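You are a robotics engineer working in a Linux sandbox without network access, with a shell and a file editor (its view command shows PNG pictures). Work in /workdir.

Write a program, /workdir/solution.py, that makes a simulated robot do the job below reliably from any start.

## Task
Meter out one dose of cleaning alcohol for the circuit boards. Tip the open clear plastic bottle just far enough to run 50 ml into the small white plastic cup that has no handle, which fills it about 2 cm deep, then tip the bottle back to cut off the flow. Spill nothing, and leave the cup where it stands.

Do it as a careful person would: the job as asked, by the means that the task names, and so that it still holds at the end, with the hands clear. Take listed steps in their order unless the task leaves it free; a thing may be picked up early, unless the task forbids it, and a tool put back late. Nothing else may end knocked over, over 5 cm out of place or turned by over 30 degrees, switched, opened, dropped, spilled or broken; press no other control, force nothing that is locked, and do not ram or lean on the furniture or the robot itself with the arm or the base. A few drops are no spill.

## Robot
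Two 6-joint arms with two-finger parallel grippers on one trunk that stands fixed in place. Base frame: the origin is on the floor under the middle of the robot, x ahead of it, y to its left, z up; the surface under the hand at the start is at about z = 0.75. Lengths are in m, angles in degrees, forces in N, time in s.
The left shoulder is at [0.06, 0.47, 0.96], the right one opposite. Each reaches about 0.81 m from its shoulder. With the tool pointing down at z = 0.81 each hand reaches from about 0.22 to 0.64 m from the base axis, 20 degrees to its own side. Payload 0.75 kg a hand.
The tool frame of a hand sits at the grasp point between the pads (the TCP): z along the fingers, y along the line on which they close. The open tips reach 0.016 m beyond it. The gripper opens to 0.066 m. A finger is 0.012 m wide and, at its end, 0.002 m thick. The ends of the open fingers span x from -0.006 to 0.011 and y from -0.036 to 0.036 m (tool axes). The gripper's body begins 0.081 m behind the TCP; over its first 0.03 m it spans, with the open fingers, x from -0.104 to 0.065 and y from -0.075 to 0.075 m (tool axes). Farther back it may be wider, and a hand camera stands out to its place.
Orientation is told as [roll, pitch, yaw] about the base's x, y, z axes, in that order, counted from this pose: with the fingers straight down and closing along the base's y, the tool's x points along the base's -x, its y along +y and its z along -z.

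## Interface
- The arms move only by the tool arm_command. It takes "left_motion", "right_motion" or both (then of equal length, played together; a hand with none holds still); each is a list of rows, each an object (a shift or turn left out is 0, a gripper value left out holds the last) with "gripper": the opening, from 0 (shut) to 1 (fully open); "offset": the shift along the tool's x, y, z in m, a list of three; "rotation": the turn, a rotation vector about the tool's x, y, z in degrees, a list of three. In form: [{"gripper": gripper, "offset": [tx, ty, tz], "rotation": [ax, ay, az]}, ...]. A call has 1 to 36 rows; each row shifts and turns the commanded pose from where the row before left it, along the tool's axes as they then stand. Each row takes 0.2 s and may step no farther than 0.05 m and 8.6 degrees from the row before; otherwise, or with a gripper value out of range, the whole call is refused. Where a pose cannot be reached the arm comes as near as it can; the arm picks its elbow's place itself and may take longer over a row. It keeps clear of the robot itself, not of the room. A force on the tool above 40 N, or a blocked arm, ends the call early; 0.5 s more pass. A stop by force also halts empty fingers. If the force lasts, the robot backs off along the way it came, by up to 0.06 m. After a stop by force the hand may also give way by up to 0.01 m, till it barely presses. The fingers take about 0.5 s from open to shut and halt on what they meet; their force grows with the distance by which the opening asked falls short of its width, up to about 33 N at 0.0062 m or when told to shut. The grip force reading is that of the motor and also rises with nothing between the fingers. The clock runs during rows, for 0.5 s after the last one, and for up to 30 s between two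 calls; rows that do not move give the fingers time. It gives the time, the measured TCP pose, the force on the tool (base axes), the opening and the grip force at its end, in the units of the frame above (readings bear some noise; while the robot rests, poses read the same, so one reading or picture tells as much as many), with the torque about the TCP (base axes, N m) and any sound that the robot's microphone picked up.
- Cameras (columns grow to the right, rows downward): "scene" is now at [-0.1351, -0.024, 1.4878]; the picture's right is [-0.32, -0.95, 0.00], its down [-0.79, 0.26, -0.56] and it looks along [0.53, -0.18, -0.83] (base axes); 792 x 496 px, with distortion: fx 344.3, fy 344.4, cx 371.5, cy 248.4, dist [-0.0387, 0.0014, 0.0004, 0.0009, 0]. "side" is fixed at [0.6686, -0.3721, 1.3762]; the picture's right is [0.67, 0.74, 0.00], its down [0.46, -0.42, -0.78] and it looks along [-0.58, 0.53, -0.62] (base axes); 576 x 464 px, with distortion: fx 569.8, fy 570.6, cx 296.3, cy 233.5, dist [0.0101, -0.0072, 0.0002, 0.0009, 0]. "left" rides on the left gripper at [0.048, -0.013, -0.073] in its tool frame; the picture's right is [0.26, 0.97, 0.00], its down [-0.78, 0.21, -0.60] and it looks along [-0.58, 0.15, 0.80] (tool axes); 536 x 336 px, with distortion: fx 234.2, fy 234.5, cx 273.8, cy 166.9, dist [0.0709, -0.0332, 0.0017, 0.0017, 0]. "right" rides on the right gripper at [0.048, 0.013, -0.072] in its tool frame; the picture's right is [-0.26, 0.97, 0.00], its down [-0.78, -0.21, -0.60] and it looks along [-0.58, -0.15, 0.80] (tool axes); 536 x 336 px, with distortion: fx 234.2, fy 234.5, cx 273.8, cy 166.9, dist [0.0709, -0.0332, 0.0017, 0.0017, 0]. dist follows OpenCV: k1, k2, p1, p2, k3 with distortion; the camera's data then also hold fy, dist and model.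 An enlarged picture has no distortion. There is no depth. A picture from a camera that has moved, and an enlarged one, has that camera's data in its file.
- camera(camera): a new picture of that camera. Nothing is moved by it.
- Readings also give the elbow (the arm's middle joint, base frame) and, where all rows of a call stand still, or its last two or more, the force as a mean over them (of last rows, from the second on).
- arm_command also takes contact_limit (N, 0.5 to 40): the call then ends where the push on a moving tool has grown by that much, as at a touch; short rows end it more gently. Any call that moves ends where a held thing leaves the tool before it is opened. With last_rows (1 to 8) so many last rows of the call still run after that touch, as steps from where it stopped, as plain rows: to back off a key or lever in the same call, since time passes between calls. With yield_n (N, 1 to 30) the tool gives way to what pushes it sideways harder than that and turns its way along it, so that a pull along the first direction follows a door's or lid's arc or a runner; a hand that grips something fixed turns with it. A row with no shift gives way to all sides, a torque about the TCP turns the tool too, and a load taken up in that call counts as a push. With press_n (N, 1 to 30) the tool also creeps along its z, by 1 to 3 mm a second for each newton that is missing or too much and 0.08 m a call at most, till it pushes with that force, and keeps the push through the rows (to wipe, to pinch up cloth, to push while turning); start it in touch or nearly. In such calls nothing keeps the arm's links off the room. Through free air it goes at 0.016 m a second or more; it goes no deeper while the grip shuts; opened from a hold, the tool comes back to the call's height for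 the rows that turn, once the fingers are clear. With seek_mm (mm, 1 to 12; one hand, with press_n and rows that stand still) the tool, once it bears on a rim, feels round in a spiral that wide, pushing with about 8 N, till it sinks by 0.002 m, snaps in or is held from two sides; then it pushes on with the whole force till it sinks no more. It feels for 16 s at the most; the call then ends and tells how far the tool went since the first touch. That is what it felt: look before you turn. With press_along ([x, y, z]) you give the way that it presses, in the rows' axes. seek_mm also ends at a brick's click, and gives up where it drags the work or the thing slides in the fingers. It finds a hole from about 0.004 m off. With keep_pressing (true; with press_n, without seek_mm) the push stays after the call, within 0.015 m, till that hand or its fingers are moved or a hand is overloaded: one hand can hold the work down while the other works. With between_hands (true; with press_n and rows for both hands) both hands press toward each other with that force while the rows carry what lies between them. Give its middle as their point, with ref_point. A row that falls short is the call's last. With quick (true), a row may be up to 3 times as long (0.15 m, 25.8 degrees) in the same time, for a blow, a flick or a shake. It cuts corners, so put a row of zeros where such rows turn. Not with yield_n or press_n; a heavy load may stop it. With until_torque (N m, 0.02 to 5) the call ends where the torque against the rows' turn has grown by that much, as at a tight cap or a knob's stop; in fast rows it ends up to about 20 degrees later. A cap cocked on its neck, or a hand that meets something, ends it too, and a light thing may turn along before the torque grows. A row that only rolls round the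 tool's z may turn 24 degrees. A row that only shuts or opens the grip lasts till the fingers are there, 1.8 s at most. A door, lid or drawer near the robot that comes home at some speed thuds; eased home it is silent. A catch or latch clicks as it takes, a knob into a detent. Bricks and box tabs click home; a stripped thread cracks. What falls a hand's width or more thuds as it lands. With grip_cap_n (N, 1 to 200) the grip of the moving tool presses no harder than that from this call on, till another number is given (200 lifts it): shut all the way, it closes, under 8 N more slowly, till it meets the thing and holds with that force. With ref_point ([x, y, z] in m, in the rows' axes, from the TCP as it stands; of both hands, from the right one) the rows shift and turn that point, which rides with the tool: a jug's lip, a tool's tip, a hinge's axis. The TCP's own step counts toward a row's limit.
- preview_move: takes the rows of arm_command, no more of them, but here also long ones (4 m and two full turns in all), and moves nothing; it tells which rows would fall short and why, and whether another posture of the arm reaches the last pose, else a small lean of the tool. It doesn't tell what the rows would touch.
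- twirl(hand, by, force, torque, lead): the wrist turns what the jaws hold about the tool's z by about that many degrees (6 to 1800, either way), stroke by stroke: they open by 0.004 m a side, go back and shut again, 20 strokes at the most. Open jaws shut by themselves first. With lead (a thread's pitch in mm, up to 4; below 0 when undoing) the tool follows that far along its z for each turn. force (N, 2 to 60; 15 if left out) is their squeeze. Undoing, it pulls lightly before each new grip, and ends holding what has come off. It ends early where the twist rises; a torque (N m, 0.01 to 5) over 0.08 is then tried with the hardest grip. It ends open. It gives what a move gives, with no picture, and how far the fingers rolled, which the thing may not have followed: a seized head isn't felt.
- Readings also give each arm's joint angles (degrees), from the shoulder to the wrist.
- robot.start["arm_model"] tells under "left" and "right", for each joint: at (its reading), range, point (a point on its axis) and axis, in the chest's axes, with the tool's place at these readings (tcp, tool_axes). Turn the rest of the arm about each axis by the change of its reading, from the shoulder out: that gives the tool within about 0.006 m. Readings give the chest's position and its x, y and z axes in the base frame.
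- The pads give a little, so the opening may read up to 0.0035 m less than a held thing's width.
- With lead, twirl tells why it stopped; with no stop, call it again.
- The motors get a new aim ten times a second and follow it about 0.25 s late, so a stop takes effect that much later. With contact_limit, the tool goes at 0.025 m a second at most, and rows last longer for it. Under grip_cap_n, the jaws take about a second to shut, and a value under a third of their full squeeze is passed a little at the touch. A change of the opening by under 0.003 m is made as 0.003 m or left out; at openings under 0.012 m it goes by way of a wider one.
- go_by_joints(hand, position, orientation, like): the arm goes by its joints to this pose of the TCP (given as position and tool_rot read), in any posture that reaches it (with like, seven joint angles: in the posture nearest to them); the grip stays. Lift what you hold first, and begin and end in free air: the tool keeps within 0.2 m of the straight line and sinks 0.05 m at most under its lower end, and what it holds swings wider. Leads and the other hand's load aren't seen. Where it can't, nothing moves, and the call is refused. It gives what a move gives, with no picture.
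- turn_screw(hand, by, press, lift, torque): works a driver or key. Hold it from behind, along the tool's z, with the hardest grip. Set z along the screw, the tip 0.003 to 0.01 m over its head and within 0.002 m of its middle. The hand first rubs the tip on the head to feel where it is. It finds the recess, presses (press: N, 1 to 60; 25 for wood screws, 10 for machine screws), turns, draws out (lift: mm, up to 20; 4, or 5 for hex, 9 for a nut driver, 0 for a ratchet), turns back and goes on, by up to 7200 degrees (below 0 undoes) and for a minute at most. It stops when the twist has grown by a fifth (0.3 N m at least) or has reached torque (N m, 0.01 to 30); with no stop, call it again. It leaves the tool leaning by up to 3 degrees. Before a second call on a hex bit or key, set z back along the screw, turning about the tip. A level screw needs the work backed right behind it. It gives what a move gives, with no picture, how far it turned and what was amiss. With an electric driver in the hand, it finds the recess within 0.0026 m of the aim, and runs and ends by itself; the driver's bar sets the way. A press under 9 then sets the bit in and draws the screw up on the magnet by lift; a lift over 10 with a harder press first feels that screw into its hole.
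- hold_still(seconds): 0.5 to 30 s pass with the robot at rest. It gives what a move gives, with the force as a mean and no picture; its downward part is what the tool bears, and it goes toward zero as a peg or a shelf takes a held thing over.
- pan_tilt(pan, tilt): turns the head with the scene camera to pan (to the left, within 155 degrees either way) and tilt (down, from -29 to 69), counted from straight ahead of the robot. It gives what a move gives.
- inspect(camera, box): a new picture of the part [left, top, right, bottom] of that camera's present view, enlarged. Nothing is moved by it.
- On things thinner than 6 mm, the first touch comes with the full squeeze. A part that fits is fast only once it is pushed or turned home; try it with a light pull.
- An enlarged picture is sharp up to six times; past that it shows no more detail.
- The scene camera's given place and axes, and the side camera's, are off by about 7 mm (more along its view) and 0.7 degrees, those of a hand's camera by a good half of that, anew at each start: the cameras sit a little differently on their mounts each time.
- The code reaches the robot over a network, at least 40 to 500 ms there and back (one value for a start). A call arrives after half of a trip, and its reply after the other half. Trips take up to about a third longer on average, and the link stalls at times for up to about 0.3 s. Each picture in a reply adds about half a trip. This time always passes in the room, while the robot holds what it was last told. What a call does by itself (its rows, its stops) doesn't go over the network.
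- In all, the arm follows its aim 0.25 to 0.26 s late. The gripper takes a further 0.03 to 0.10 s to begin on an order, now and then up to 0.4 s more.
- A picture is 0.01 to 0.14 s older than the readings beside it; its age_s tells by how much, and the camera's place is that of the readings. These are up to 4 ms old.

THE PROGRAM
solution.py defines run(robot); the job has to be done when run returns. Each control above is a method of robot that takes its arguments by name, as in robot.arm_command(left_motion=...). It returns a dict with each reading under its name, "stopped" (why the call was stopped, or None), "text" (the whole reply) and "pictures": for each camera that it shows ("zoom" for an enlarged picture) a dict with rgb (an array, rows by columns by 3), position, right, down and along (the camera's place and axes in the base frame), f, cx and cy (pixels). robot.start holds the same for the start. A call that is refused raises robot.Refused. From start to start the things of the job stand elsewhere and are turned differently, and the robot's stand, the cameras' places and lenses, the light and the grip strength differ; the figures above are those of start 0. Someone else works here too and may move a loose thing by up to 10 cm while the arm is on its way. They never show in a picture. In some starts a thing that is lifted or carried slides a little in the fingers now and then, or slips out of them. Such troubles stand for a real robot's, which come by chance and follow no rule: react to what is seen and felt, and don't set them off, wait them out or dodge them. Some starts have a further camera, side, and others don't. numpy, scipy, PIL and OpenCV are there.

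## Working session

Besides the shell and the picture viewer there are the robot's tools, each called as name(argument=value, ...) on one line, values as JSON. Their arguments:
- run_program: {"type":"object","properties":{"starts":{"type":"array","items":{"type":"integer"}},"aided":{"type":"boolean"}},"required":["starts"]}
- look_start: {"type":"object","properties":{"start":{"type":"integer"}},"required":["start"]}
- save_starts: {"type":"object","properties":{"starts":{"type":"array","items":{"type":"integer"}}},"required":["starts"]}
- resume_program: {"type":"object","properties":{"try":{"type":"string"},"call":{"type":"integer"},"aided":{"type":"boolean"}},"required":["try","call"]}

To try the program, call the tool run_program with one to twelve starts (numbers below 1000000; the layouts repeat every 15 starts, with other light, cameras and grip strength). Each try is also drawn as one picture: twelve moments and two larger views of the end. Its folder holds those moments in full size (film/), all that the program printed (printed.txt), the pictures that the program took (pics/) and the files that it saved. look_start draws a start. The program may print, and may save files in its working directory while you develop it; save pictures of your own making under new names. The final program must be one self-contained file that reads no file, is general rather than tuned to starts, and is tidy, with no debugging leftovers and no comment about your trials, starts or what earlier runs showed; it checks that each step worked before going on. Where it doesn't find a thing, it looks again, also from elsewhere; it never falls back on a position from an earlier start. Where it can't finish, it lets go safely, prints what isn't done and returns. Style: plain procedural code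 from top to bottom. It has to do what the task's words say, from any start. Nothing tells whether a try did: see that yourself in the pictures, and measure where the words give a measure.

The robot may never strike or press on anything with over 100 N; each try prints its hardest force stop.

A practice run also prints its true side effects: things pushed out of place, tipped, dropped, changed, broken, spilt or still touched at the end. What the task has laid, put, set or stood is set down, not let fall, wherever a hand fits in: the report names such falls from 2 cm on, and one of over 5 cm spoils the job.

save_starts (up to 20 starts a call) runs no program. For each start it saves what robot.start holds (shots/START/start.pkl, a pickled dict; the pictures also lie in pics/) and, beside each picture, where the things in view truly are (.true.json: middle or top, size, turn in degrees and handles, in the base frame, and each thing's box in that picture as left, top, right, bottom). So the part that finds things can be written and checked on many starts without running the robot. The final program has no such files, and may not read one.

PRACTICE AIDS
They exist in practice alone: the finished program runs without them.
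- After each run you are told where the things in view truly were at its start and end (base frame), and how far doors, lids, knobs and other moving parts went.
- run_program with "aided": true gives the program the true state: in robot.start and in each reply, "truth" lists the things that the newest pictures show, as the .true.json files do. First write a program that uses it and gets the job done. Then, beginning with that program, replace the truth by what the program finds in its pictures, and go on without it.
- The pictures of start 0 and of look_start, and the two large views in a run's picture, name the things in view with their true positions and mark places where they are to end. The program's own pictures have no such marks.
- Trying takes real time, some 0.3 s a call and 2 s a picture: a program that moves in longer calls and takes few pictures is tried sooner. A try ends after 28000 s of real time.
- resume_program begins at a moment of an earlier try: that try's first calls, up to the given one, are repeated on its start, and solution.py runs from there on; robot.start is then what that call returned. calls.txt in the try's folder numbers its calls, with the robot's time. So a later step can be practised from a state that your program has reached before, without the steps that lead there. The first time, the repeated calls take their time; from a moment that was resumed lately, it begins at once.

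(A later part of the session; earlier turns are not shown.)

```bash
cd /workdir/src; cat b_vis.py d_steps.py
```

```text
# ---------------------------------------------------------------- pictures

# What is expected across an edge: the inner side is bluer, lighter, darker, or just different.
BLUER, LIGHTER, DARKER, DIFFERENT = range(4)


def project(picture, points):
    d = points - picture["position"]
    depth = np.maximum(d @ picture["along"], 1e-3)
    x, y = d @ picture["right"] / depth, d @ picture["down"] / depth
    if "dist" in picture:
        k1, k2, p1, p2, k3 = picture["dist"]
        r2 = np.minimum(x * x + y * y, 2.2)
        k = 1 + r2 * (k1 + r2 * (k2 + r2 * k3))
        x, y = (x * k + 2 * p1 * x * y + p2 * (r2 + 2 * x * x),
                y * k + p1 * (r2 + 2 * y * y) + 2 * p2 * x * y)
    return np.stack([picture["cx"] + picture["f"] * x,
                     picture["cy"] + picture.get("fy", picture["f"]) * y], -1)


def scale_at(picture, point):
    """Pixels per metre at that point."""
    return picture["f"] / max((point - picture["position"]) @ picture["along"], 0.03)


def take(bot, camera):
    return bot["robot"].camera(camera=camera)["pictures"][camera]


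def enlarge(bot, camera, whole, centre, radius):
    """A new, enlarged picture of what lies within radius of centre in the view `whole`."""
    height, width = whole["rgb"].shape[:2]
    half = min(radius * scale_at(whole, centre), height / 2 - 1)
    u, v = np.clip(project(whole, centre), half, [width - 1 - half, height - 1 - half])
    box = [int(u - half), int(v - half), int(u + half), int(v + half)]
    return bot["robot"].inspect(camera=camera, box=box)["pictures"]["zoom"]


def camera_axes(picture):
    return np.column_stack([picture["right"], picture["down"], picture["along"]])


def channels(picture, blur):
    """Lightness and blueness, both logarithmic so that exposure and colour cast drop out."""
    rgb = cv2.GaussianBlur(picture["rgb"].astype(np.float32), (0, 0), blur) + 6
    return np.log(rgb.mean(2)), np.log(rgb[..., 2] / rgb[..., 0])


def sample(image, pixels):
    return map_coordinates(image, [pixels[..., 1], pixels[..., 0]], order=1, cval=np.nan)


def contrast(images, pixels, normals, kinds, gap):
    """How well each of these places shows an edge of its kind."""
    light, blue = (sample(im, pixels - gap * normals) - sample(im, pixels + gap * normals)
                   for im in images)
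    both = np.hypot(light, blue)
    return np.nan_to_num(np.select([kinds == BLUER, kinds == LIGHTER, kinds == DARKER],
                                   [np.minimum(both, 2 * blue), light, -light], both))


def edge_points(points, tangents, outward, kind):
    """Rows of ten numbers: a point on an edge, the edge's direction, the way out, its kind."""
    parts = [np.broadcast_to(part, points.shape) for part in (points, tangents, outward)]
    return np.column_stack(parts + [np.full(len(points), kind)])


def around(first, last, count):
    """Radial and tangential directions at even angles about the z axis."""
    a = np.radians(np.linspace(first, last, count))
    return np.c_[np.cos(a), np.sin(a), 0 * a], np.c_[-np.sin(a), np.cos(a), 0 * a]


def arc(radius, z, first, last, count, out, kind):
    radial, tangent = around(first, last, count)
    return edge_points(radius * radial + z * UP, tangent, out[0] * radial + out[1] * UP, kind)


def flanks(low, high, angle, count, kind):
    """Both outlines of a cone between two (radius, height) pairs."""
    sides = []
    for radial in around(-angle, angle, 2)[0]:
        a, b = (r * radial + z * UP for r, z in (low, high))
        sides.append(edge_points(np.linspace(a, b, count), b - a, radial, kind))
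    return np.vstack(sides)


def cup_edges(eye):
    """The cup's edges as seen from eye, which lies in the x-z plane of the cup's own frame."""
    slope = (CUP_RIM_R - CUP_FOOT_R) / CUP_H
    side = np.degrees(np.arccos(np.clip((CUP_FOOT_R + slope * eye[2]) / eye[0], -0.95, 0.95)))
    low, high = ((CUP_FOOT_R + slope * z, z) for z in (0.005, 0.046))
    return np.vstack([arc(CUP_RIM_R, CUP_H, side + 5, 355 - side, 60, (1, 0), BLUER),
                      arc(CUP_FOOT_R, 0, 8 - side, side - 8, 22, (1, 0), BLUER),
                      flanks(low, high, side, 10, BLUER),
                      arc(CUP_MOUTH_R, CUP_H, -45, 45, 22, (-1, 0), LIGHTER)])


def bottle_edges(eye):
    """The same for the bottle: stripe, label, mouth and neck ring."""
    side = np.degrees(np.arccos(min(BOTTLE_R / eye[0], 0.95)))
    low, high = STRIPE_Z
    radial, tangent = around(-105, 105, 22)
    ring = RING_R * radial + RING_Z * UP
    across = unit(np.cross(tangent, eye - ring))
    return np.vstack([arc(BOTTLE_R, low, 8 - side, side - 8, 28, (0, -1), BLUER),
                      arc(BOTTLE_R, high, 8 - side, side - 8, 28, (0, 1), BLUER),
                      arc(BOTTLE_R, LABEL_Z, 10 - side, side - 10, 12, (0, -1), DIFFERENT),
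                      flanks((BOTTLE_R, LABEL_Z + 0.003), (BOTTLE_R, low - 0.002), side, 12, DIFFERENT),
                      flanks((BOTTLE_R, low + 0.001), (BOTTLE_R, high - 0.001), side, 4, BLUER),
                      arc(MOUTH_R, BOTTLE_H, -150, 150, 14, (1, 1), DIFFERENT),
                      edge_points(ring + RING_TUBE * across, tangent, across, BLUER),
                      edge_points(ring - RING_TUBE * across, tangent, -across, BLUER)])


def finger_edges():
    """The outline of both open fingertips in the tool frame."""
    corners = np.array([[0.0106, 0.0314, 0.0124], [0.0001, 0.0320, 0.0137],
                        [-0.0094, 0.0339, -0.020], [0.0152, 0.0462, -0.015]])
    edges = []
    for mirror in ([1, 1, 1], [1, -1, 1]):
        for a, b, count, out in ((0, 1, 6, [0, -0.5, 1]), (1, 2, 12, [-1, 0, 0]), (0, 3, 12, [1, 0.5, 0])):
            first, last = corners[a] * mirror, corners[b] * mirror
            points = np.linspace(first, last, count + 2)[1:-1]
            edges.append(edge_points(points, last - first, np.multiply(out, mirror), DARKER))
    return np.vstack(edges)


def lay(picture, edges, origin, axes):
    """Put edges into a picture: their points, pixels, outward normals and kinds."""
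    points = origin + edges[:, :3] @ axes.T
    pixels = project(picture, points)
    along, out = (project(picture, points + 1e-4 * edges[:, k:k + 3] @ axes.T) - pixels for k in (3, 6))
    normals = unit(along[:, ::-1] * [1, -1] + 1e-12)
    normals *= np.sign((out * normals).sum(1, keepdims=True))
    return points, pixels, normals, edges[:, 9]


def facing(picture, foot, axis):
    """A frame on a round thing: z along its axis, x toward the camera."""
    to_eye = picture["position"] - foot
    x = unit(to_eye - axis * (to_eye @ axis))
    return np.column_stack([x, np.cross(axis, x), axis])


def lay_round(picture, model, foot, axis):
    axes = facing(picture, foot, axis)
    return lay(picture, model((picture["position"] - foot) @ axes), foot, axes)


def grid(*spans):
    """All points of a grid; each span is (half width, step)."""
    ticks = [np.arange(-round(half / step), round(half / step) + 1) * step for half, step in spans]
    return np.stack(np.meshgrid(*ticks, indexing="ij"), -1).reshape(-1, len(spans))


def shift_scores(picture, images, laid, shifts, gap, most=0.25):
    """How well laid edges match the picture when moved by each of these shifts."""
    points, _, normals, kinds = laid
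    pixels = project(picture, points + shifts[:, None])
    return np.clip(contrast(images, pixels, normals, kinds, gap), -0.8 * most, most).mean(1)


def snap(images, pixels, normals, kinds, reach):
    """The distance along each normal to the best edge within reach, and whether there is one."""
    steps = np.arange(-reach, reach + 0.01, 0.5)
    score = contrast(images, pixels[:, None] + steps[:, None] * normals[:, None],
                     normals[:, None], kinds[:, None], 1.0)
    best = np.argmax((score * (1 - 0.4 * (steps / reach) ** 2))[:, 1:-1], 1) + 1
    a, b, c = (score[np.arange(len(best)), best + k] for k in (-1, 0, 1))
    fine = np.clip(0.5 * (a - c) / np.minimum(a - 2 * b + c, -1e-6), -1, 1)
    return steps[best] + 0.5 * fine, (b > 0.05) & (b >= a) & (b >= c)


def fit(picture, model, foot, axis, reaches, depth_sd, tilt_sd):
    """Refine the foot and the axis of a round thing, seeking its edges within each reach in turn.

    Also returns the share of the edges in view that the picture bears out.
    """
    images, first_foot, first_axis = channels(picture, 1.0), foot, axis
    sight = unit(foot - picture["position"])
    for reach in reaches:
        reach = max(2.5, reach * scale_at(picture, foot))
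        points, pixels, normals, kinds = lay_round(picture, model, foot, axis)
        offsets, found = snap(images, pixels, normals, kinds, reach)
        across, middle = facing(picture, foot, axis)[:, :2], points.mean(0)

        def moved(x, things):
            return (things - middle) @ turn_by(across @ x[3:]).T + middle + x[:3] / 1000

        def misfit(x):
            miss = ((project(picture, moved(x, points)) - pixels) * normals).sum(1) - offsets
            miss = miss[found] / max(0.7, reach / 5)
            shift = moved(x, foot) - first_foot
            return np.r_[np.sign(miss) * np.sqrt(np.log1p(miss ** 2)), shift / 0.03, shift @ sight / depth_sd,
                         (turn_by(across @ x[3:]) @ axis - first_axis) / np.radians(tilt_sd)]

        x = least_squares(misfit, np.zeros(5), max_nfev=15).x
        foot, axis = moved(x, foot), turn_by(across @ x[3:]) @ axis
    _, pixels, normals, kinds = lay_round(picture, model, foot, axis)
    offsets, found = snap(images, pixels, normals, kinds, 4.0)
    in_view = np.isfinite(sample(images[0], pixels)).sum()
    return foot, axis, (found & (np.abs(offsets) < 1.6)).sum() / max(in_view, len(pixels) / 2)


def locate(picture, model, foot, axis, span, depth, tilt_sd):
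    """Seek a round thing up to span across the view and depth along it from where it is expected."""
    scale = scale_at(picture, foot + 0.05 * axis)
    sight = unit(foot + 0.05 * axis - picture["position"])
    across = unit(np.cross(picture["down"], sight))
    steps = grid((span, 0.003), (span, 0.003), (depth, 0.05 * picture["f"] / scale))
    shifts = steps @ [across, np.cross(sight, across), sight]
    scores = shift_scores(picture, channels(picture, max(1.0, 0.001 * scale)),
                          lay_round(picture, model, foot, axis), shifts, max(1.5, 0.0018 * scale))
    return fit(picture, model, foot + shifts[np.argmax(scores)], axis,
               (0.005, 0.003, 0.002, 0.001), max(depth, 0.002), tilt_sd)


def table_candidates(picture, model, count):
    """The places on the table where the picture looks most like the thing, best first."""
    images, shifts = channels(picture, 0.9), grid((0.048, 0.004), (0.048, 0.004), (0, 1))
    feet, scores = [], []
    for tile in grid((0.2, 0.1), (0.4, 0.1), (0, 1)) + [0.4, 0, TABLE]:
        feet.append(tile + shifts)
        scores.append(shift_scores(picture, images, lay_round(picture, model, tile, UP), shifts, 1.2))
    feet, scores, best = np.vstack(feet), np.concatenate(scores), []
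    for _ in range(count):
        best.append(feet[np.argmax(scores)])
        scores[np.linalg.norm(feet - best[-1], axis=1) < 0.04] = -1
    return best


def camera_mount(start, hand, second):
    """A hand camera's stated and true place and its axes in the tool frame.

    The true place follows from where the open fingers show in two pictures.
    """
    first, (position, axes) = start["pictures"][hand], pose_of(start, hand)
    stated, turn = (first["position"] - position) @ axes, axes.T @ camera_axes(first)
    in_tool = dict(zip(("right", "down", "along"), turn.T), position=stated)

    def best(shifts, blur, gap):
        total = 0
        for picture in (dict(first, **in_tool), dict(second, **in_tool)):
            laid = lay(picture, finger_edges(), np.zeros(3), np.eye(3))
            total += shift_scores(picture, channels(picture, blur), laid, shifts, gap, 0.7)
        return shifts[np.argmax(total)]

    rough = best(grid(*[(0.011, 0.001)] * 3), 1.0, 2.0)
    return {"stated": stated, "true": stated - best(rough + grid(*[(0.002, 0.0004)] * 3), 0.8, 1.2), "axes": turn}


def take_by_hand(bot, hand):
    """A hand camera's picture, given its true place; it also brings the hand's reading up to date."""
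    picture, mount = take(bot, hand), bot["mount"][hand]
    axes = turn_by(turn_of(camera_axes(picture) @ mount["axes"].T))
    position = picture["position"] - axes @ mount["stated"]
    bot["read"][hand] = (position, axes)
    return dict(picture, position=position + axes @ mount["true"])


# ---------------------------------------------------------------- finding

MODELS = {"bottle": bottle_edges, "cup": cup_edges}
# A hand's camera and the head's may place the same thing this far apart.
CAMERAS_DIFFER = 0.042


def on_table(bot, camera, whole, model, guess, span):
    """The foot of the thing if an enlarged picture shows it standing near guess, else None."""
    picture = enlarge(bot, camera, whole, guess + 0.05 * UP, 0.085 + span)
    foot, _, share = locate(picture, model, guess, UP, span, 0.0 if camera == "scene" else 0.024, 3.0)
    if share < SURE:
        return None
    sight = foot - picture["position"]
    return foot + sight * (TABLE - foot[2]) / sight[2]


def search(bot, camera, whole, model, tries):
    """The foot of the thing, wherever on the table it stands; None if it isn't seen."""
    for guess in table_candidates(whole, model, tries):
        foot = on_table(bot, camera, whole, model, guess, 0.012)
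        if foot is not None:
            return foot
    return None


def find_things(bot):
    """The feet of the bottle and the cup: by the head's camera, failing that by the hands'."""
    found = dict.fromkeys(MODELS)
    for camera, pan in (("scene", 0), ("scene", -20), ("right", 0), ("left", 0), ("scene", 20)):
        if camera == "scene":
            bot["robot"].pan_tilt(pan=pan, tilt=56)
        else:
            swing_to(bot, camera, (np.array([0.28, 0.12 * SIDE[camera], TABLE + 0.3]), aim(0, 100)))
        whole = take(bot, camera)
        for name, model in MODELS.items():
            if found[name] is None:
                found[name] = search(bot, camera, whole, model, 4)
        if camera != "scene":
            swing_to(bot, camera, park_pose(camera))
        missing = [name for name, foot in found.items() if foot is None]
        if not missing:
            return found["bottle"], found["cup"]
    raise Trouble("no standing " + " and no ".join(missing) + " can be seen")


def check_places(bot, plan, names):
    """Raise if the head's camera sees one of these things elsewhere than the plan has it."""
    whole = take(bot, "scene")
    for name in names:
        foot = on_table(bot, "scene", whole, MODELS[name], plan[name], 0.012)
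        if foot is None:
            foot = search(bot, "scene", whole, MODELS[name], 2)
        if foot is not None and np.linalg.norm(foot - plan[name]) > 0.02:
            raise Trouble(f"the {name} has been moved")


def see_bottle(bot, hand, foot, axis, span, tilt_sd):
    """The bottle's foot and axis by a hand's own camera, in the frame of that hand's readings."""
    for more in (0.0, 0.015):
        picture = take_by_hand(bot, hand)
        seen_foot, seen_axis, share = locate(picture, bottle_edges, foot, axis, span + more, span + more, tilt_sd)
        if share > SURE:
            return seen_foot, seen_axis
    raise Trouble("the bottle is not where it was")


def holds_bottle(bot, hand):
    """Whether the fingers are as far apart as the bottle's body is wide."""
    return 0.048 < bot["gap"][hand] < 0.061


def see_grip(bot, hand, held):
    """How the bottle sits in the hand now: its foot and axis in the tool frame.

    Between the pads it can slide along its axis and pivot about the line on which they close.
    """
    if not holds_bottle(bot, hand):
        raise Trouble("the bottle is not in the hand")
    for _ in range(2):
        picture, (position, axes) = take_by_hand(bot, hand), bot["read"][hand]
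        reaches = (0.003, 0.002, 0.001)
        fits = [fit(picture, bottle_edges, position + axes @ held[0], axes @ held[1], reaches, 0.01, 5.0)]
        if fits[0][2] < SURE + 0.2:
            images, guesses = channels(picture, 2.0), []
            for pivot in range(-24, 25, 4):
                foot, axis = (axes @ ry(pivot) @ part for part in level_grip())
                shifts = grid((0.044, 0.002), (0.012, 0.003)) @ [axis, np.cross(axis, axes[:, 1])]
                laid = lay_round(picture, bottle_edges, position + foot, axis)
                scores = shift_scores(picture, images, laid, shifts, 3.5)
                guesses.append((scores.max(), position + foot + shifts[np.argmax(scores)], axis))
            for _, foot, axis in sorted(guesses, key=lambda guess: -guess[0])[:7]:
                fits.append(fit(picture, bottle_edges, foot, axis, reaches, 0.01, 5.0))
        foot, axis, share = max(fits, key=lambda found: found[2])
        if share > SURE:
            return (foot - position) @ axes, axis @ axes
    raise Trouble("the bottle can't be made out in the hand")


def check_seat(bot, plan):
    """Note how the bottle sits in the hand now, and tell how far its mouth has shifted there since the last look."""
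    (old_foot, old_axis), (foot, axis) = plan["held"], see_grip(bot, plan["hand"], plan["held"])
    plan["held"] = (foot, axis)
    if np.linalg.norm(foot + GRIP_Z * axis - GRIP_POINT) > 0.018 or angle_between(axis, level_grip()[1]) > 20:
        raise Trouble("the bottle has slid in the fingers")
    return np.linalg.norm(foot - old_foot + BOTTLE_H * (axis - old_axis))


# ---------------------------------------------------------------- handling the bottle

def grip_for(plan, held, foot, axis):
    return hold_pose(held, foot, turn_onto(UP, axis) @ rz(plan["azimuth"]))


def close_in(bot, plan):
    """Bring the open fingers round the bottle in steps, looking after each."""
    hand = plan["hand"]
    swing_to(bot, hand, hover_pose(plan["bottle"], plan["azimuth"]))
    check_places(bot, plan, ["cup", "bottle"])
    foot, axis = see_bottle(bot, hand, plan["bottle"], UP, 0.036, 3.0)
    if np.linalg.norm(foot - plan["bottle"]) > 0.05:
        raise Trouble("the bottle has been moved")
    plan["stage"] = "near"
    for standoff, slack, span in ((STANDOFF, 0.008, 0.03), (0.06, 0.005, 0.012), (0.035, 0.0025, 0.009),
                                  (0.015, 0.0025, 0.006), (0.0, 0.0035, 0.006)):
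        for _ in range(5):
            steer(bot, hand, backed_off(grip_for(plan, level_grip(), foot, axis), standoff),
                  *((0.02, 4.0) if standoff == STANDOFF else (0.007, 1.5)))
            foot, axis = see_bottle(bot, hand, foot, axis, span, 3.0)
            position, axes = bot["read"][hand]
            miss = (backed_off(grip_for(plan, level_grip(), foot, axis), standoff)[0] - position) @ axes
            if abs(miss[1]) < slack and np.linalg.norm(miss) < slack + 0.004:
                break
        else:
            raise Awkward("the fingers could not be lined up with the bottle")
        if standoff == STANDOFF and np.linalg.norm((foot - plan["bottle"])[:2]) > CAMERAS_DIFFER:
            check_places(bot, plan, ["bottle"])
    plan["home"] = (foot, axis)


def pick_up(bot, plan):
    """Grip the bottle and lift it, checking how it sits in the hand after each."""
    hand = plan["hand"]
    plan["stage"], plan["held"] = "holding", level_grip()
    play(bot, hand, [bot["goal"][hand]] * 2, gripper=0.0, grip_cap_n=GRIP_FORCE)
    check_seat(bot, plan)
    position, axes = bot["read"][hand]
    plan["home"] = (position + axes @ plan["held"][0], axes @ plan["held"][1])
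    move(bot, hand, backed_off(bot["goal"][hand], 0, CARRY + 0.01), 0.012)
    check_seat(bot, plan)
    if bot["read"][hand][0][2] < position[2] + CARRY - 0.035:
        raise Awkward("the hand did not come up")


def carry(bot, plan, pose):
    play(bot, plan["hand"], round_cup(plan["cup"], bot["goal"][plan["hand"]], pose, 0.015, 4.0))


def put_back(bot, plan):
    """Carry the upright bottle back, lower it till the table bears it, and let go."""
    hand, (foot, axis) = plan["hand"], plan["home"]
    above = grip_for(plan, plan["held"], foot + CARRY * UP, axis)
    if np.linalg.norm((above[0] - bot["read"][hand][0])[:2]) > 0.03:
        carry(bot, plan, above)
    for height, step in ((0.065, 0.012), (0.025, 0.008), (0.008, 0.005)):
        steer(bot, hand, grip_for(plan, plan["held"], foot + height * UP, axis), step)
        try:
            plan["held"] = see_grip(bot, hand, plan["held"])
        except Trouble as trouble:
            print(f"Setting the bottle down by feel: {trouble}.")
            break
    down = grip_for(plan, plan["held"], foot, axis)[0][2]
    for _ in range(12):
        if not holds_bottle(bot, hand):
            raise Trouble("the bottle is not in the hand")
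        height = bot["read"][hand][0][2]
        move(bot, hand, backed_off(bot["goal"][hand], 0, -np.clip(height - down + 0.003, 0.003, 0.012)), 0.003)
        if bot["read"][hand][0][2] < down + 0.001 or height - bot["read"][hand][0][2] < 0.001:
            break
    play(bot, hand, [bot["goal"][hand]] * 2, gripper=1.0)
    plan["stage"] = "near"


def let_go(bot, plan):
    """Open a hand that has no hold on the bottle's body. A bottle that hangs by its neck is lowered first."""
    hand, bot["displaced"] = plan["hand"], True
    height = bot["read"][hand][0][2] - plan["home"][0][2]
    if bot["gap"][hand] > 0.015 and height > BOTTLE_H:
        move(bot, hand, backed_off(bot["goal"][hand], 0, BOTTLE_H - height), 0.006)
    play(bot, hand, [bot["goal"][hand]] * 2, gripper=1.0)
    plan["stage"] = "near"
    if height > RING_Z:
        move(bot, hand, backed_off(bot["goal"][hand], 0, 0.08))
        plan["stage"] = "clear"


def withdraw(bot, plan):
    """Raise the open hand a little, so that it clears the cup, and draw it back from the bottle and up."""
    hand = plan["hand"]
    position, axes = bot["goal"][hand]
    away = np.clip(STANDOFF - (plan["bottle"] - position)[:2] @ unit(axes[:2, 2]), 0.0, STANDOFF)
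    raised = backed_off((position, axes), 0, 0.025)
    poses = line((position, axes), raised, 0.007, 2.0) + line(raised, backed_off(raised, away), 0.012, 2.0)
    play(bot, hand, poses + line(poses[-1], hover_pose(plan["bottle"], plan["azimuth"]), 0.025, 5.0))
    plan["stage"] = "clear"
```

```bash
cd /workdir/src; cat e_pour.py dbg.py; cat ../dev/p4.py; ls ../runs/030_start6011 ../runs/030_start6011/pics; ls ../shots; nproc
```

```text
# ---------------------------------------------------------------- the level in the cup

# The heights at which the cup's far wall is read.
WALL_Z = np.arange(0.0, 0.040, 0.00025)
# While the stream stirs it, the liquid's edge shows this much lower than it will settle.
STIRRED = 0.0018
# The strength from which a line on the wall counts.
CLEAR_LINE = 0.8


def inner_radius(height):
    return np.interp(height, [CUP_FLOOR_Z, CUP_H], [CUP_FLOOR_R, CUP_MOUTH_R])


def volume_at(height):
    radius, depth = inner_radius(height), max(height - CUP_FLOOR_Z, 0.0)
    return 1e6 * np.pi / 3 * depth * (CUP_FLOOR_R ** 2 + CUP_FLOOR_R * radius + radius ** 2)


def unroll(picture, foot, axis):
    """Lightness and blueness of the cup's far inner wall, by height and angle."""
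    radial = around(125, 235, 220)[0] @ facing(picture, foot, axis).T
    pixels = project(picture, foot + inner_radius(WALL_Z)[:, None, None] * radial + WALL_Z[:, None, None] * axis)
    return np.nan_to_num(np.stack([sample(image, pixels) for image in channels(picture, 0.7)], -1))


def line_strength(wall):
    """How far a step or a thin line stands out of the picture's grain at each height of the wall.

    It has to run right round: of ten sectors only the weaker seven count, as the stream and shadows cross a few.
    """
    def filtered(width, order):
        return width ** order * gaussian_filter1d(wall, width, axis=0, order=order, mode="nearest")

    marks = np.dstack([4.2 * filtered(1.7, 1) - 1.68 * filtered(4.25, 1), 3.0 * filtered(2.0, 2)])
    marks = marks.reshape(len(WALL_Z), 10, -1, 4)
    grain = np.linalg.norm(np.median(np.abs(marks[:, :, 4:] - marks[:, :, :-4]), 2), axis=2)
    grain = np.hypot(gaussian_filter(grain, (8, 0.7), mode="nearest"), 0.04)
    strength = maximum_filter1d(np.linalg.norm(np.median(marks, 2), axis=2) / grain, 5, axis=0)
    return gaussian_filter1d(np.sort(strength, 1)[:, :7].mean(1), 2)


def level_in(wall, least):
    """The height of the topmost line on the wall that has the least strength or more; 0 if there is none."""
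    strength = line_strength(wall)
    peaks = [peak for peak in find_peaks(strength, height=least)[0] if 0.005 < WALL_Z[peak] < 0.038]
    return max((WALL_Z[peak] for peak in peaks if strength[peak] > 0.6 * strength[peaks].max()), default=0.0)


# ---------------------------------------------------------------- pouring

# About what a further degree of tilt lets out of the bottle.
ML_PER_DEGREE = 5.7
# The tilt near which a bottle that is a third full begins to run, and that at which it is empty.
LEVEL_TILT, EMPTY_TILT = 88.0, 106.0
# The lip is lifted this much as the flow is cut off.
LIFT_AFTER = 0.012


def righted(picture, watch):
    """The watching camera's place corrected so that the cup stands level where the plan has it."""
    turn, shift = watch["turn"], watch["shift"]
    return dict(picture, position=turn @ picture["position"] + shift,
                **{key: turn @ picture[key] for key in ("right", "down", "along")})


def post_watcher(bot, plan):
    """Bring the other hand's camera over the cup, and find the cup in its picture."""
    watcher = OTHER[plan["hand"]]
    swing_to(bot, watcher, plan["watch"])
    bot["robot"].hold_still(seconds=0.5)
    whole = take(bot, watcher)
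    foot, axis, share = locate(whole, cup_edges, plan["cup"], UP, 0.048, 0.024, 4.0)
    if share > SURE:
        picture = enlarge(bot, watcher, whole, foot + 0.03 * UP, 0.055)
        foot, axis, share = fit(picture, cup_edges, foot, axis, (0.006, 0.004, 0.002, 0.001, 0.0005), 0.02, 4.0)
    if share < SURE:
        raise Trouble("the cup is not where it was")
    if np.linalg.norm(foot - plan["cup"]) > CAMERAS_DIFFER:
        check_places(bot, plan, ["cup"])
    turn = turn_onto(axis, UP)
    watch = {"camera": watcher, "turn": turn, "shift": plan["cup"] - turn @ foot}
    watch["whole"] = righted(whole, watch)
    return watch


def watch_picture(bot, watch, centre, radius):
    return righted(enlarge(bot, watch["camera"], watch["whole"], centre, radius), watch)


def look_in_cup(bot, plan, watch):
    """A picture of the cup and the lip, and the cup's wall unrolled from a closer one."""
    for _ in range(2):
        picture = watch_picture(bot, watch, watch_centre(plan), 0.068)
        foot, axis, share = fit(picture, cup_edges, plan["cup"], UP, (0.002, 0.001), 0.002, 1.0)
        if share > SURE and np.linalg.norm(np.cross(foot - plan["cup"], unit(foot - picture["position"]))) < 0.004:
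            wall = foot + facing(picture, foot, axis) @ [-0.024, 0, 0.019]
            return picture, unroll(watch_picture(bot, watch, wall, 0.03), foot, axis)
    raise Trouble("the cup has been moved")


def tip_pose(plan, tilt, shift, turn):
    """The tool's pose for that tilt, with the bottle shifted and turned about its lip."""
    foot, axes = tipped(plan, tilt)
    lip, fix = lip_place(plan, tilt), turn_by(turn)
    return hold_pose(plan["held"], lip + fix @ (foot - lip) + shift, fix @ axes)


def tip(bot, plan, tilt, step, shift=np.zeros(3), turn=np.zeros(3)):
    """Tip the bottle about its lip to this tilt, by step a row, and blend in a correction on the way."""
    count = int(max(abs(tilt - plan["tilt"]) / step - 0.01, np.linalg.norm(shift) / 0.005,
                    np.linalg.norm(turn) / 1.5)) + 1
    poses = [tip_pose(plan, plan["tilt"] + share * (tilt - plan["tilt"]), plan["shift"] + share * shift,
                      plan["turn"] + share * turn) for share in np.arange(1, count + 1) / count]
    plan.update(tilt=tilt, shift=plan["shift"] + shift, turn=plan["turn"] + turn)
    try:
        play(bot, plan["hand"], poses)
    except Trouble:
        plan["tilt"] = angle_between(bot["read"][plan["hand"]][1] @ plan["held"][1], UP)
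        raise


def lip_error(picture, plan, span):
    """The shift and the turn that would bring the bottle, as the picture shows it, to where it belongs."""
    foot, axes = tipped(plan, plan["tilt"])
    foot, axis, share = locate(picture, bottle_edges, foot, axes[:, 2], span, span, 3.0)
    if share < SURE:
        return None
    lip = foot + BOTTLE_H * axis + MOUTH_R * unit(axis * axis[2] - UP)
    return lip_place(plan, plan["tilt"]) - lip, turn_of(turn_onto(axis, axes[:, 2]))


def check_reach(bot, plan):
    """Raise unless the arm has the room to tip the bottle all the way as it sits in the hand now."""
    arm, tilts = bot["arm"][plan["hand"]], range(60, 101, 10)
    spare = min(joints_for(arm, tip_pose(plan, tilt, plan["shift"], plan["turn"]))[1] for tilt in tilts)
    if spare < 0.004 or tipping_room(arm, dict(plan, spare=0.0), plan["held"], tilts) < 0:
        raise Awkward("the arm can't tip the bottle far enough from this side")


def line_up(bot, plan, watch):
    """Tip the bottle as far as it can't yet run, and bring the lip over the cup by sight."""
    for tilt, span, slack in ((40, 0.042, 0.02), (58, 0.024, 0.005)):
        tip(bot, plan, tilt, 3.0)
        foot, axes = tipped(plan, tilt)
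        for _ in range(7):
            if check_seat(bot, plan) > 0.003:
                tip(bot, plan, tilt, 3.0)
            error = lip_error(watch_picture(bot, watch, foot + 0.09 * axes[:, 2], 0.06 + span), plan, span)
            if error is not None:
                tip(bot, plan, tilt, 3.0, 0.8 * error[0], 0.8 * error[1])
                if np.linalg.norm(error[0]) < slack:
                    break
        else:
            raise Awkward("the lip could not be lined up over the cup")
    check_reach(bot, plan)


def let_run(bot, plan, watch, rest):
    """Tip on bit by bit, the slower the fuller the cup, till the dose is in or the bottle shifts in the hand.

    As long as the level isn't seen to rise from rest, the bottle goes only a little farther than it has been.
    """
    limit = max(bot["cut"], LEVEL_TILT) + min((DOSE - bot["poured"]) / ML_PER_DEGREE, 5.0)
    running, level = False, 0.0
    while plan["tilt"] < (EMPTY_TILT if running else min(limit, EMPTY_TILT)):
        picture, wall = look_in_cup(bot, plan, watch)
        before, level = level, level_in(wall, bot["least line"])
        bot["risen"] = max(bot["risen"], min(before, level))
        if level > rest + 0.001:
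            running, bot["poured"] = True, max(bot["poured"], volume_at(level + STIRRED))
        if bot["poured"] > DOSE - 0.5:
            return
        error = lip_error(picture, plan, 0.009)
        miss = 0.0 if error is None else np.linalg.norm(error[0])
        if (error is None or miss > 0.008) and check_seat(bot, plan) > 0.004:
            return
        if running or plan["tilt"] > max(bot["cut"], LEVEL_TILT - 6) - 4:
            step, most = np.clip((DOSE - bot["poured"]) / 25, 0.25, 1.0), 0.003
        else:
            step, most = 2.0, 0.006
        tip(bot, plan, plan["tilt"] + step, 1.0, error[0] * min(0.6, most / miss) if miss > 0.005 else np.zeros(3))
        bot["poured"] += running * step * ML_PER_DEGREE / 2
    bot["robot"].hold_still(seconds=1.0)


def level_at_rest(bot, plan, watch):
    """The level as it is seen now. A line lower than the liquid was twice seen to stand is not its edge."""
    level = level_in(np.mean([look_in_cup(bot, plan, watch)[1] for _ in range(2)], 0), bot["least line"])
    return level if level > bot["risen"] - 0.0015 else bot["risen"] + STIRRED


def pour(bot, plan, watch):
    """Let the dose run, tip back, and read the level at rest; top up if it falls short."""
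    if "least line" in bot:
        rest = level_at_rest(bot, plan, watch)
    else:
        # The cup is still dry, so the liquid's edge has to outdo whatever shows on its wall now.
        shadows = maximum_filter1d(line_strength(look_in_cup(bot, plan, watch)[1]), 9)
        rest, bot["least line"] = 0.0, np.maximum(1.5 * shadows, CLEAR_LINE)
    for burst in range(8):
        bot["poured"] = volume_at(rest)
        if bot["poured"] >= DOSE - DOSE_SLACK:
            return
        if burst > 0:
            check_reach(bot, plan)
            tip(bot, plan, plan["tilt"] + 6, 2.0, -LIFT_AFTER * UP)
        let_run(bot, plan, watch, rest)
        bot["cut"] = plan["tilt"]
        tip(bot, plan, plan["tilt"] - 15, 5.0, LIFT_AFTER * UP)
        bot["robot"].hold_still(seconds=1.5)
        rest = level_at_rest(bot, plan, watch)
    raise Trouble("the dose did not come together")




# DEBUG
import pickle as _pk
np.set_printoptions(precision=1, suppress=True, linewidth=220)
_LOG = []
_B = {}
def _truth(name):
    for t in _B.get('truth', []):
        if t['name'] == name: return t
def _t(): return '%5.1f' % _B['time']
def _wrap(name, after):
    f = globals()[name]
    def g(*a, **k):
        if a and isinstance(a[0], dict) and 'robot' in a[0]: _B['bot'] = a[0]
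        r = f(*a, **k); after(r, *a, **k); return r
    globals()[name] = g
def _say(*a):
    with open('log.txt', 'a') as f: print(_t(), *a, file=f)
def _n():
    return _B.get('n', 0)
def _loc(r, *a, **k): _B['share'] = r[2]; _B['seen'] = r
_wrap('let_go', lambda r, bot, plan: _say('let_go', plan['stage']))
_wrap('fit', _loc)
_wrap('take', lambda r, *a: None)
_wrap('camera_mount', lambda r, rep, h, p: _say('lens', h, (r['true'] - r['stated']) * 1000))
_wrap('find_things', lambda r, b: _say('found', r[0] * 1000, r[1] * 1000))
_wrap('on_table', lambda r, *a: _say('on_table', a[1], a[3].__name__, None if r is None else r * 1000, '%.2f' % _B['share']))
def _plan(r, *a):
    _B['plan'] = r; _say('plan', {k: r[k] * 1000 if k == 'target' else r[k] for k in ('hand', 'azimuth', 'toward', 'twist', 'target', 'spare') if k in r})
_wrap('next_plan', _plan)
def _lv(r, w, least):
    E = line_strength(w); m = (WALL_Z > .005) & (WALL_Z < .038)
    _LOG[-1].update(wall=w.astype(np.float16), level=r)
    _say('LEVEL', len(_LOG) - 1, 'tilt %.2f z %.2f(%.1f) ml %.1f' % (_B['plan']['tilt'], r * 1000, np.interp(r, WALL_Z, E) if r else E[m].max(), volume_at(r)))
_wrap('level_in', _lv)
def _sb(r, bot, hand, *a):
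    p, R = bot['read'][hand]; t = _truth('alcohol bottle')
    _say('bottle', 'off %.0f' % (1000 * np.linalg.norm((r[0] - _B['plan']['bottle'])[:2])), 'tool', (r[0] + GRIP_Z * r[1] - p) @ R * 1000, 'ang', turn_of(turn_onto(level_grip()[1], r[1] @ R)), '%.2f' % _B['share'], 'sag', (p - bot['goal'][hand][0]) * 1000,
         'gap', bot['gap'][hand], 'F', _B[hand + '_contact_force'], t and (t['centre'], t['tilt']))
_wrap('see_bottle', _sb)
def _sg(r, bot, hand, held):
    t = _truth('alcohol bottle'); f, a = r
    _say('grip z %.1f' % (-f @ a * 1000), (f - a * (f @ a)) * 1000, turn_of(turn_onto(level_grip()[1], a)), '%.2f' % _B['share'], 'gap', bot['gap'][hand], _B[hand + '_grip_force'], t and (t['centre'], t['tilt']))
_wrap('see_grip', _sg)
_wrap('post_watcher', lambda r, bot, plan: _say('watch', 'turn', turn_of(r['turn']), 'off', (r['turn'].T @ (plan['cup'] - r['shift']) - plan['cup']) * 1000, '%.2f' % _B['share']))
def _wp(r, bot, watch, *a):
    p = _B['plan']
    _LOG.append(dict(picture=dict(r, rgb=cv2.imencode('.png', r['rgb'])[1]), time=_B['time'], plan={k: p[k] for k in p}, truth=_truth('alcohol bottle'), cup=_truth('weighing cup')))
_wrap('watch_picture', _wp)
def _le(r, pic, plan, span):
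    t = _truth('alcohol bottle'); Z = rz(plan['toward'])
    _say('lip', len(_LOG) - 1, 'tilt %.1f' % plan['tilt'], r and (r[0] @ Z * 1000, r[1] @ Z), '%.2f' % _B['share'], 'fix', plan['shift'] * 1000, plan['turn'], t and t['tilt'], t and r and ('ERR', (_B['seen'][0] + 0.069 * _B['seen'][1] - plan['cup'] - np.array(t['centre']) + np.r_[_B['cup'][:2], .75]) @ Z * 1000, '%.1f' % angle_between(_B['seen'][1], UP)))
_wrap('lip_error', _le)
_wrap('put_back', lambda r, bot, plan: _say('put', (bot['read'][plan['hand']][0] - grip_for(plan, plan['held'], *plan['home'])[0]) * 1000, (bot['read'][plan['hand']][0] - bot['goal'][plan['hand']][0]) * 1000))
class _Spy:
    def __init__(s, r): s.r = r; s.start = r.start; s.Refused = r.Refused; _B['time'] = 0
    def __getattr__(s, n):
        def g(**k):
            r = getattr(s.r, n)(**k)
            _B.update({k: v for k, v in r.items() if k in ('time', 'left_contact_force', 'right_contact_force', 'left_grip_force', 'right_grip_force') or (k == 'truth' and r.get('pictures'))})
            if _truth('weighing cup'): _B['cup'] = _truth('weighing cup')['centre']
            if n == 'arm_command' and ('short' in r['text'] or 'reach' in r['text'] or 'sound' in r['text'] or r['stopped']): _say('TEXT', [l for l in r['text'].splitlines() if not l.startswith(('left_', 'right_', 'chest', 'head', 'time'))])
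            return r
        return g
_run = run
def run(robot):
    try: _run(_Spy(robot))
    finally: _pk.dump(_LOG, open('log.pkl', 'wb'))
exec(open("env.py").read())
import json
def places_of(s):
    st=pickle.load(open(f'/workdir/shots/{s}/start.pkl','rb')); T=json.load(open(glob.glob(f'/workdir/shots/{s}/pics/*scene.true.json')[0]))
    T=T if isinstance(T,list) else T['things']
    g=lambda n:np.r_[[t for t in T if t['name']==n][0]['centre'][:2],TABLE]
    return st,dict(bottle=g('alcohol bottle'),cup=g('weighing cup'),spare=0.016)
for s in range(15):
    st,pl=places_of(s); arms={h:arm_sizes(st,h) for h in OTHER}; t=time.time(); p=plan_pour(arms,pl)
    if not p: print(s,None); continue
    f=tipped(p,0)[0]; way=np.linspace(pl['bottle'],f,50); d=np.linalg.norm((way-pl['cup'])[:,:2],axis=1).min()
    gr=dict((a,r) for r,a in grasp_options(arms,p['hand'],pl))[p['azimuth']]
    print(s,p['hand'],p['azimuth'],p['toward'],p['twist'],'ready',f[:2],'carry %.3f cupdist %.3f pour %.3f grasp %.3f watch %.3f  %.1fs'%(np.linalg.norm((f-pl['bottle'])[:2]),d,tipping_room(arms[p['hand']],p,level_grip()),gr,best_watch(arms,p['hand'],p)[0],time.time()-t))
../runs/030_start6011:
calls.txt
film
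film.png
pics
printed.txt
solution.py

../runs/030_start6011/pics:
000_left.json
000_left.png
000_right.json
000_right.png
000_scene.json
000_scene.png
000_side.json
000_side.png
002_left.json
002_left.png
005_right.json
005_right.png
007_scene.json
007_scene.png
008_zoom.json
008_zoom.png
009_zoom.json
009_zoom.png
010_zoom.json
010_zoom.png
011_zoom.json
011_zoom.png
012_zoom.json
012_zoom.png
014_scene.json
014_scene.png
015_zoom.json
015_zoom.png
016_zoom.json
016_zoom.png
017_zoom.json
017_zoom.png
018_zoom.json
018_zoom.png
021_right.json
021_right.png
022_zoom.json
022_zoom.png
023_zoom.json
023_zoom.png
024_zoom.json
024_zoom.png
026_scene.json
026_scene.png
027_scene.json
027_scene.png
028_scene.json
028_scene.png
0
1
10
11
12
13
14
15
16
17
18
19
2
3
4
5
6
7
8
9
2
```

```bash
cd /workdir/runs/030_start6011/pics; python3 -c "
from PIL import Image, ImageDraw
names=['007_scene','014_scene','021_right']
z=['008_zoom','009_zoom','010_zoom','011_zoom','012_zoom','015_zoom','016_zoom','017_zoom','018_zoom','022_zoom','023_zoom','024_zoom']
W=Image.new('RGB',(1600,1100))
x=0
for n in names[:2]:
    im=Image.open(n+'.png'); W.paste(im,(x,0)); x+=800
for i,n in enumerate(z):
    im=Image.open(n+'.png').resize((260,260)); ImageDraw.Draw(im).text((3,3),n,fill='red'); W.paste(im,((i%6)*265,500+(i//6)*265))
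W.save('/tmp/m.png')
"; cat /workdir/dev/env.py
```

```text
from util import *
import glob,pickle,time,sys
for _f in ('a_head','b_vis','c_plan','d_steps','e_pour'): exec(open(f'/workdir/src/{_f}.py').read())
np.set_printoptions(precision=3,suppress=True,linewidth=200)
def show(c,model,foot,axis,s=1):
    im=bright(c['rgb'],s); P,uv,n,k=lay_round(c,model,foot,axis); off,ok=snap(channels(c,1.0),uv,n,k,4.0); g=ok&(abs(off)<1.6)
    dots(im,uv[g],(0,255,0),s); dots(im,uv[~g],(0,0,255),s); return im
def logs(d):
    L=pickle.load(open(f'/workdir/runs/{d}/log.pkl','rb'))
    for e in L: e['picture']['rgb']=cv2.imdecode(e['picture']['rgb'],1)
    return L
def label(im,t): cv2.putText(im,t,(5,14),0,.5,(0,255,255)); return im
COL=[(200,80,0),(0,140,255),(0,160,0),(0,0,220),(180,0,180),(60,90,140),(0,0,0),(160,160,0),(120,120,120)]
def plot(curves,xr,yr,title='',W=520,H=260,xs=5,ys=0.1):
    im=np.full((H,W,3),255,np.uint8); X=lambda x:((np.asarray(x)-xr[0])/(xr[1]-xr[0])*W); Y=lambda y:((yr[1]-np.asarray(y))/(yr[1]-yr[0])*H)
    for x in np.arange(np.ceil(xr[0]/xs)*xs,xr[1],xs): cv2.line(im,(int(X(x)),0),(int(X(x)),H),(225,225,225)); cv2.putText(im,'%g'%x,(int(X(x)),H-3),0,.35,(0,0,0))
    for y in np.arange(np.ceil(yr[0]/ys)*ys,yr[1],ys): cv2.line(im,(0,int(Y(y))),(W,int(Y(y))),(225,225,225)); cv2.putText(im,'%g'%round(y,3),(0,int(Y(y))),0,.35,(0,0,0))
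    for i,(x,y) in enumerate(curves): cv2.polylines(im,[np.nan_to_num(np.c_[X(x),Y(y)]).clip(-999,2999).astype(np.int32)],False,COL[i%len(COL)],1,cv2.LINE_AA)
    cv2.putText(im,title,(40,14),0,.5,(0,0,0)); cv2.rectangle(im,(0,0),(W-1,H-1),(0,0,0)); return im
```

View /tmp/m.png

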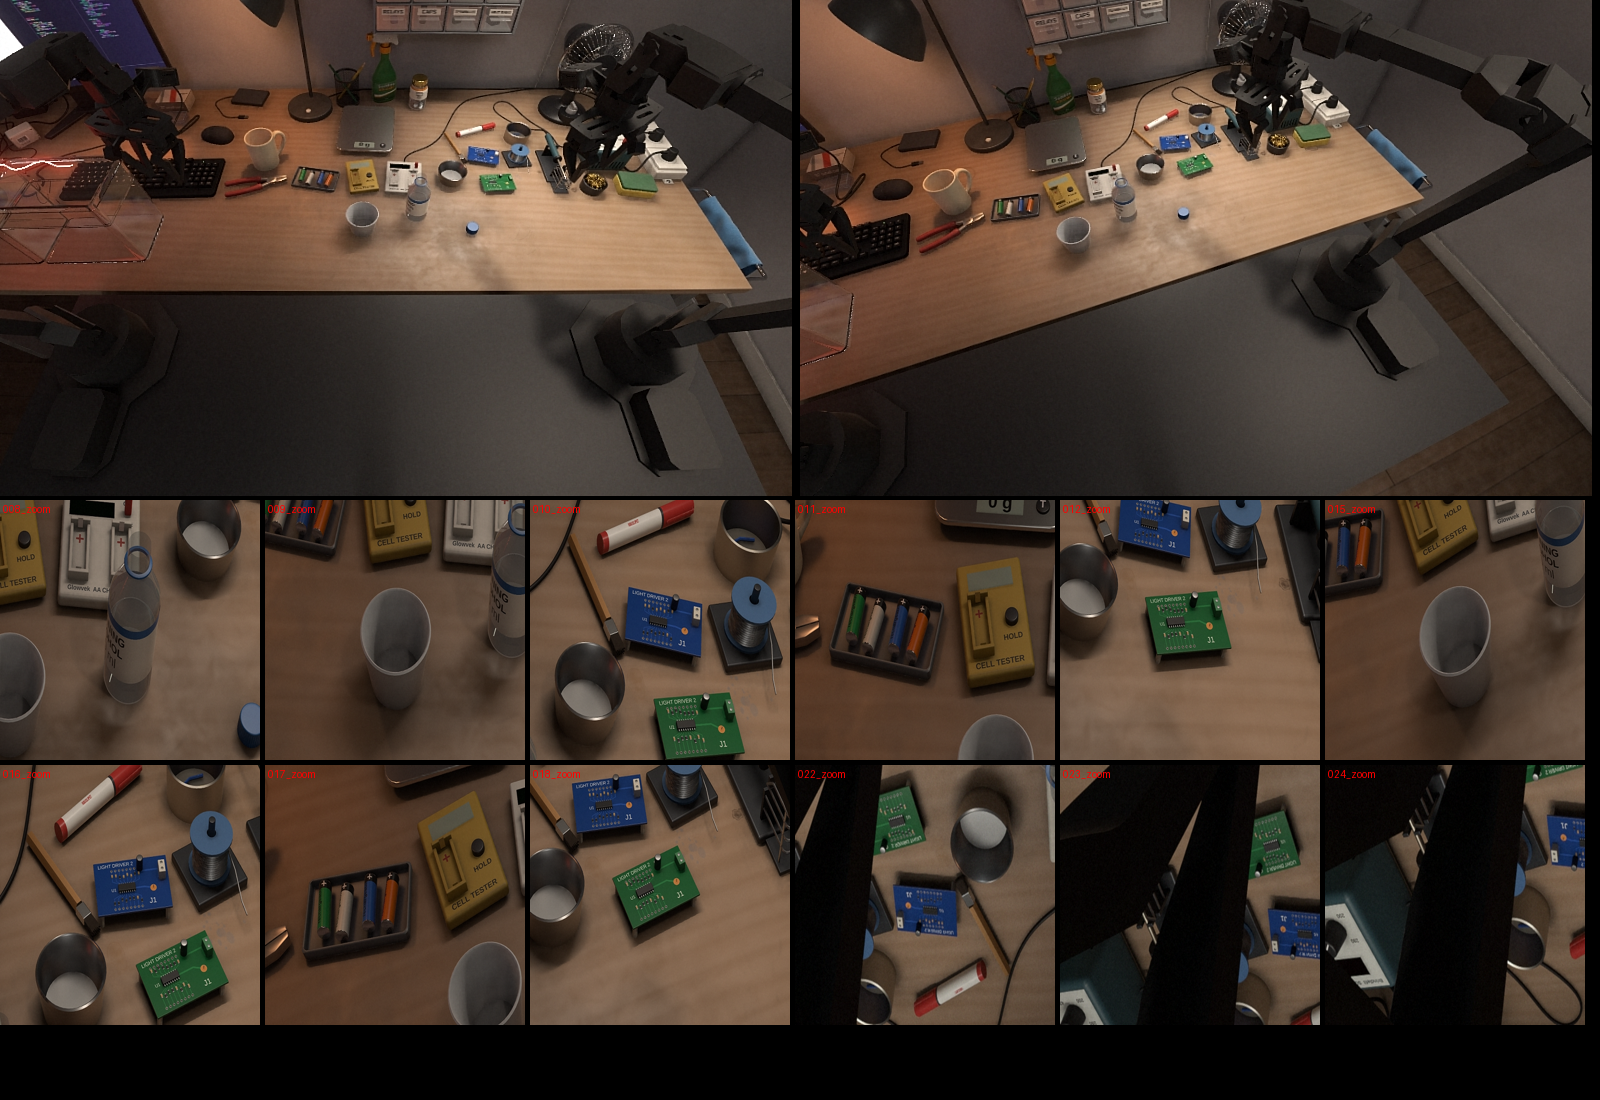

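```bash
cd /workdir/dev; cat util.py; cat ../runs/030_start6011/pics/009_zoom.json | head -c 900; echo; cat ../runs/030_start6011/pics/007_scene.json | head -c 900
```

```text
import json, numpy as np, cv2
def load(path):
    path = path.replace('.png','')
    c = json.load(open(path+'.json'))
    for k in ('position','right','down','along','dist'):
        if k in c: c[k] = np.array(c[k], float)
    c['rgb'] = cv2.imread(path+'.png')[:,:,::-1].copy()
    return c
def bright(rgb, s=1):
    im = rgb[:,:,::-1].astype(np.float32); im = np.clip(im*235/np.percentile(im,99),0,255).astype(np.uint8)
    return cv2.resize(im,None,fx=s,fy=s,interpolation=cv2.INTER_CUBIC) if s!=1 else np.ascontiguousarray(im)
def dots(im, uv, col, s=1, r=1):
    for u,v in np.reshape(uv,(-1,2)):
        if np.isfinite(u) and abs(u)<1e4 and abs(v)<1e4: cv2.circle(im,(int(((u+.5)*s-.5)*16),int(((v+.5)*s-.5)*16)),int(r*16),col,-1,cv2.LINE_AA,4)
def tile(ims, cols, path):
    H=max(i.shape[0] for i in ims); W=max(i.shape[1] for i in ims); rows=(len(ims)+cols-1)//cols
    M=np.zeros((rows*H,cols*W,3),np.uint8)
    for k,im in enumerate(ims): M[(k//cols)*H:(k//cols)*H+im.shape[0],(k%cols)*W:(k%cols)*W+im.shape[1]]=im
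    cv2.imwrite(path,M)
def grid(im, x0, y0, s, step=20):
    h,w=im.shape[:2]
    for x in range((x0//step+1)*step, x0+w//s, step):
        X=int((x-x0+.5)*s); cv2.line(im,(X,0),(X,8),(0,255,0),1); cv2.putText(im,str(x),(X-12,20),0,0.35,(0,255,0),1)
    for y in range((y0//step+1)*step, y0+h//s, step):
        Y=int((y-y0+.5)*s); cv2.line(im,(0,Y),(8,Y),(0,255,0),1); cv2.putText(im,str(y),(10,Y+4),0,0.35,(0,255,0),1)
{"position": [-0.1315, -0.0, 1.4876], "right": [0.0003, -1.0, 0.0], "down": [-0.8295, -0.0003, -0.5585], "along": [0.5585, 0.0002, -0.8295], "f": 2278.0, "cx": 458.4, "cy": 474.5, "age_s": 0.027}
{"position": [-0.1315, -0.0, 1.4876], "right": [0.0003, -1.0, 0.0], "down": [-0.8295, -0.0003, -0.5586], "along": [0.5586, 0.0002, -0.8295], "f": 348.5, "cx": 371.5, "cy": 248.4, "fy": 348.6, "dist": [-0.0387, 0.0014, 0.0004, 0.0009, 0], "model": "radial", "age_s": 0.045}
```

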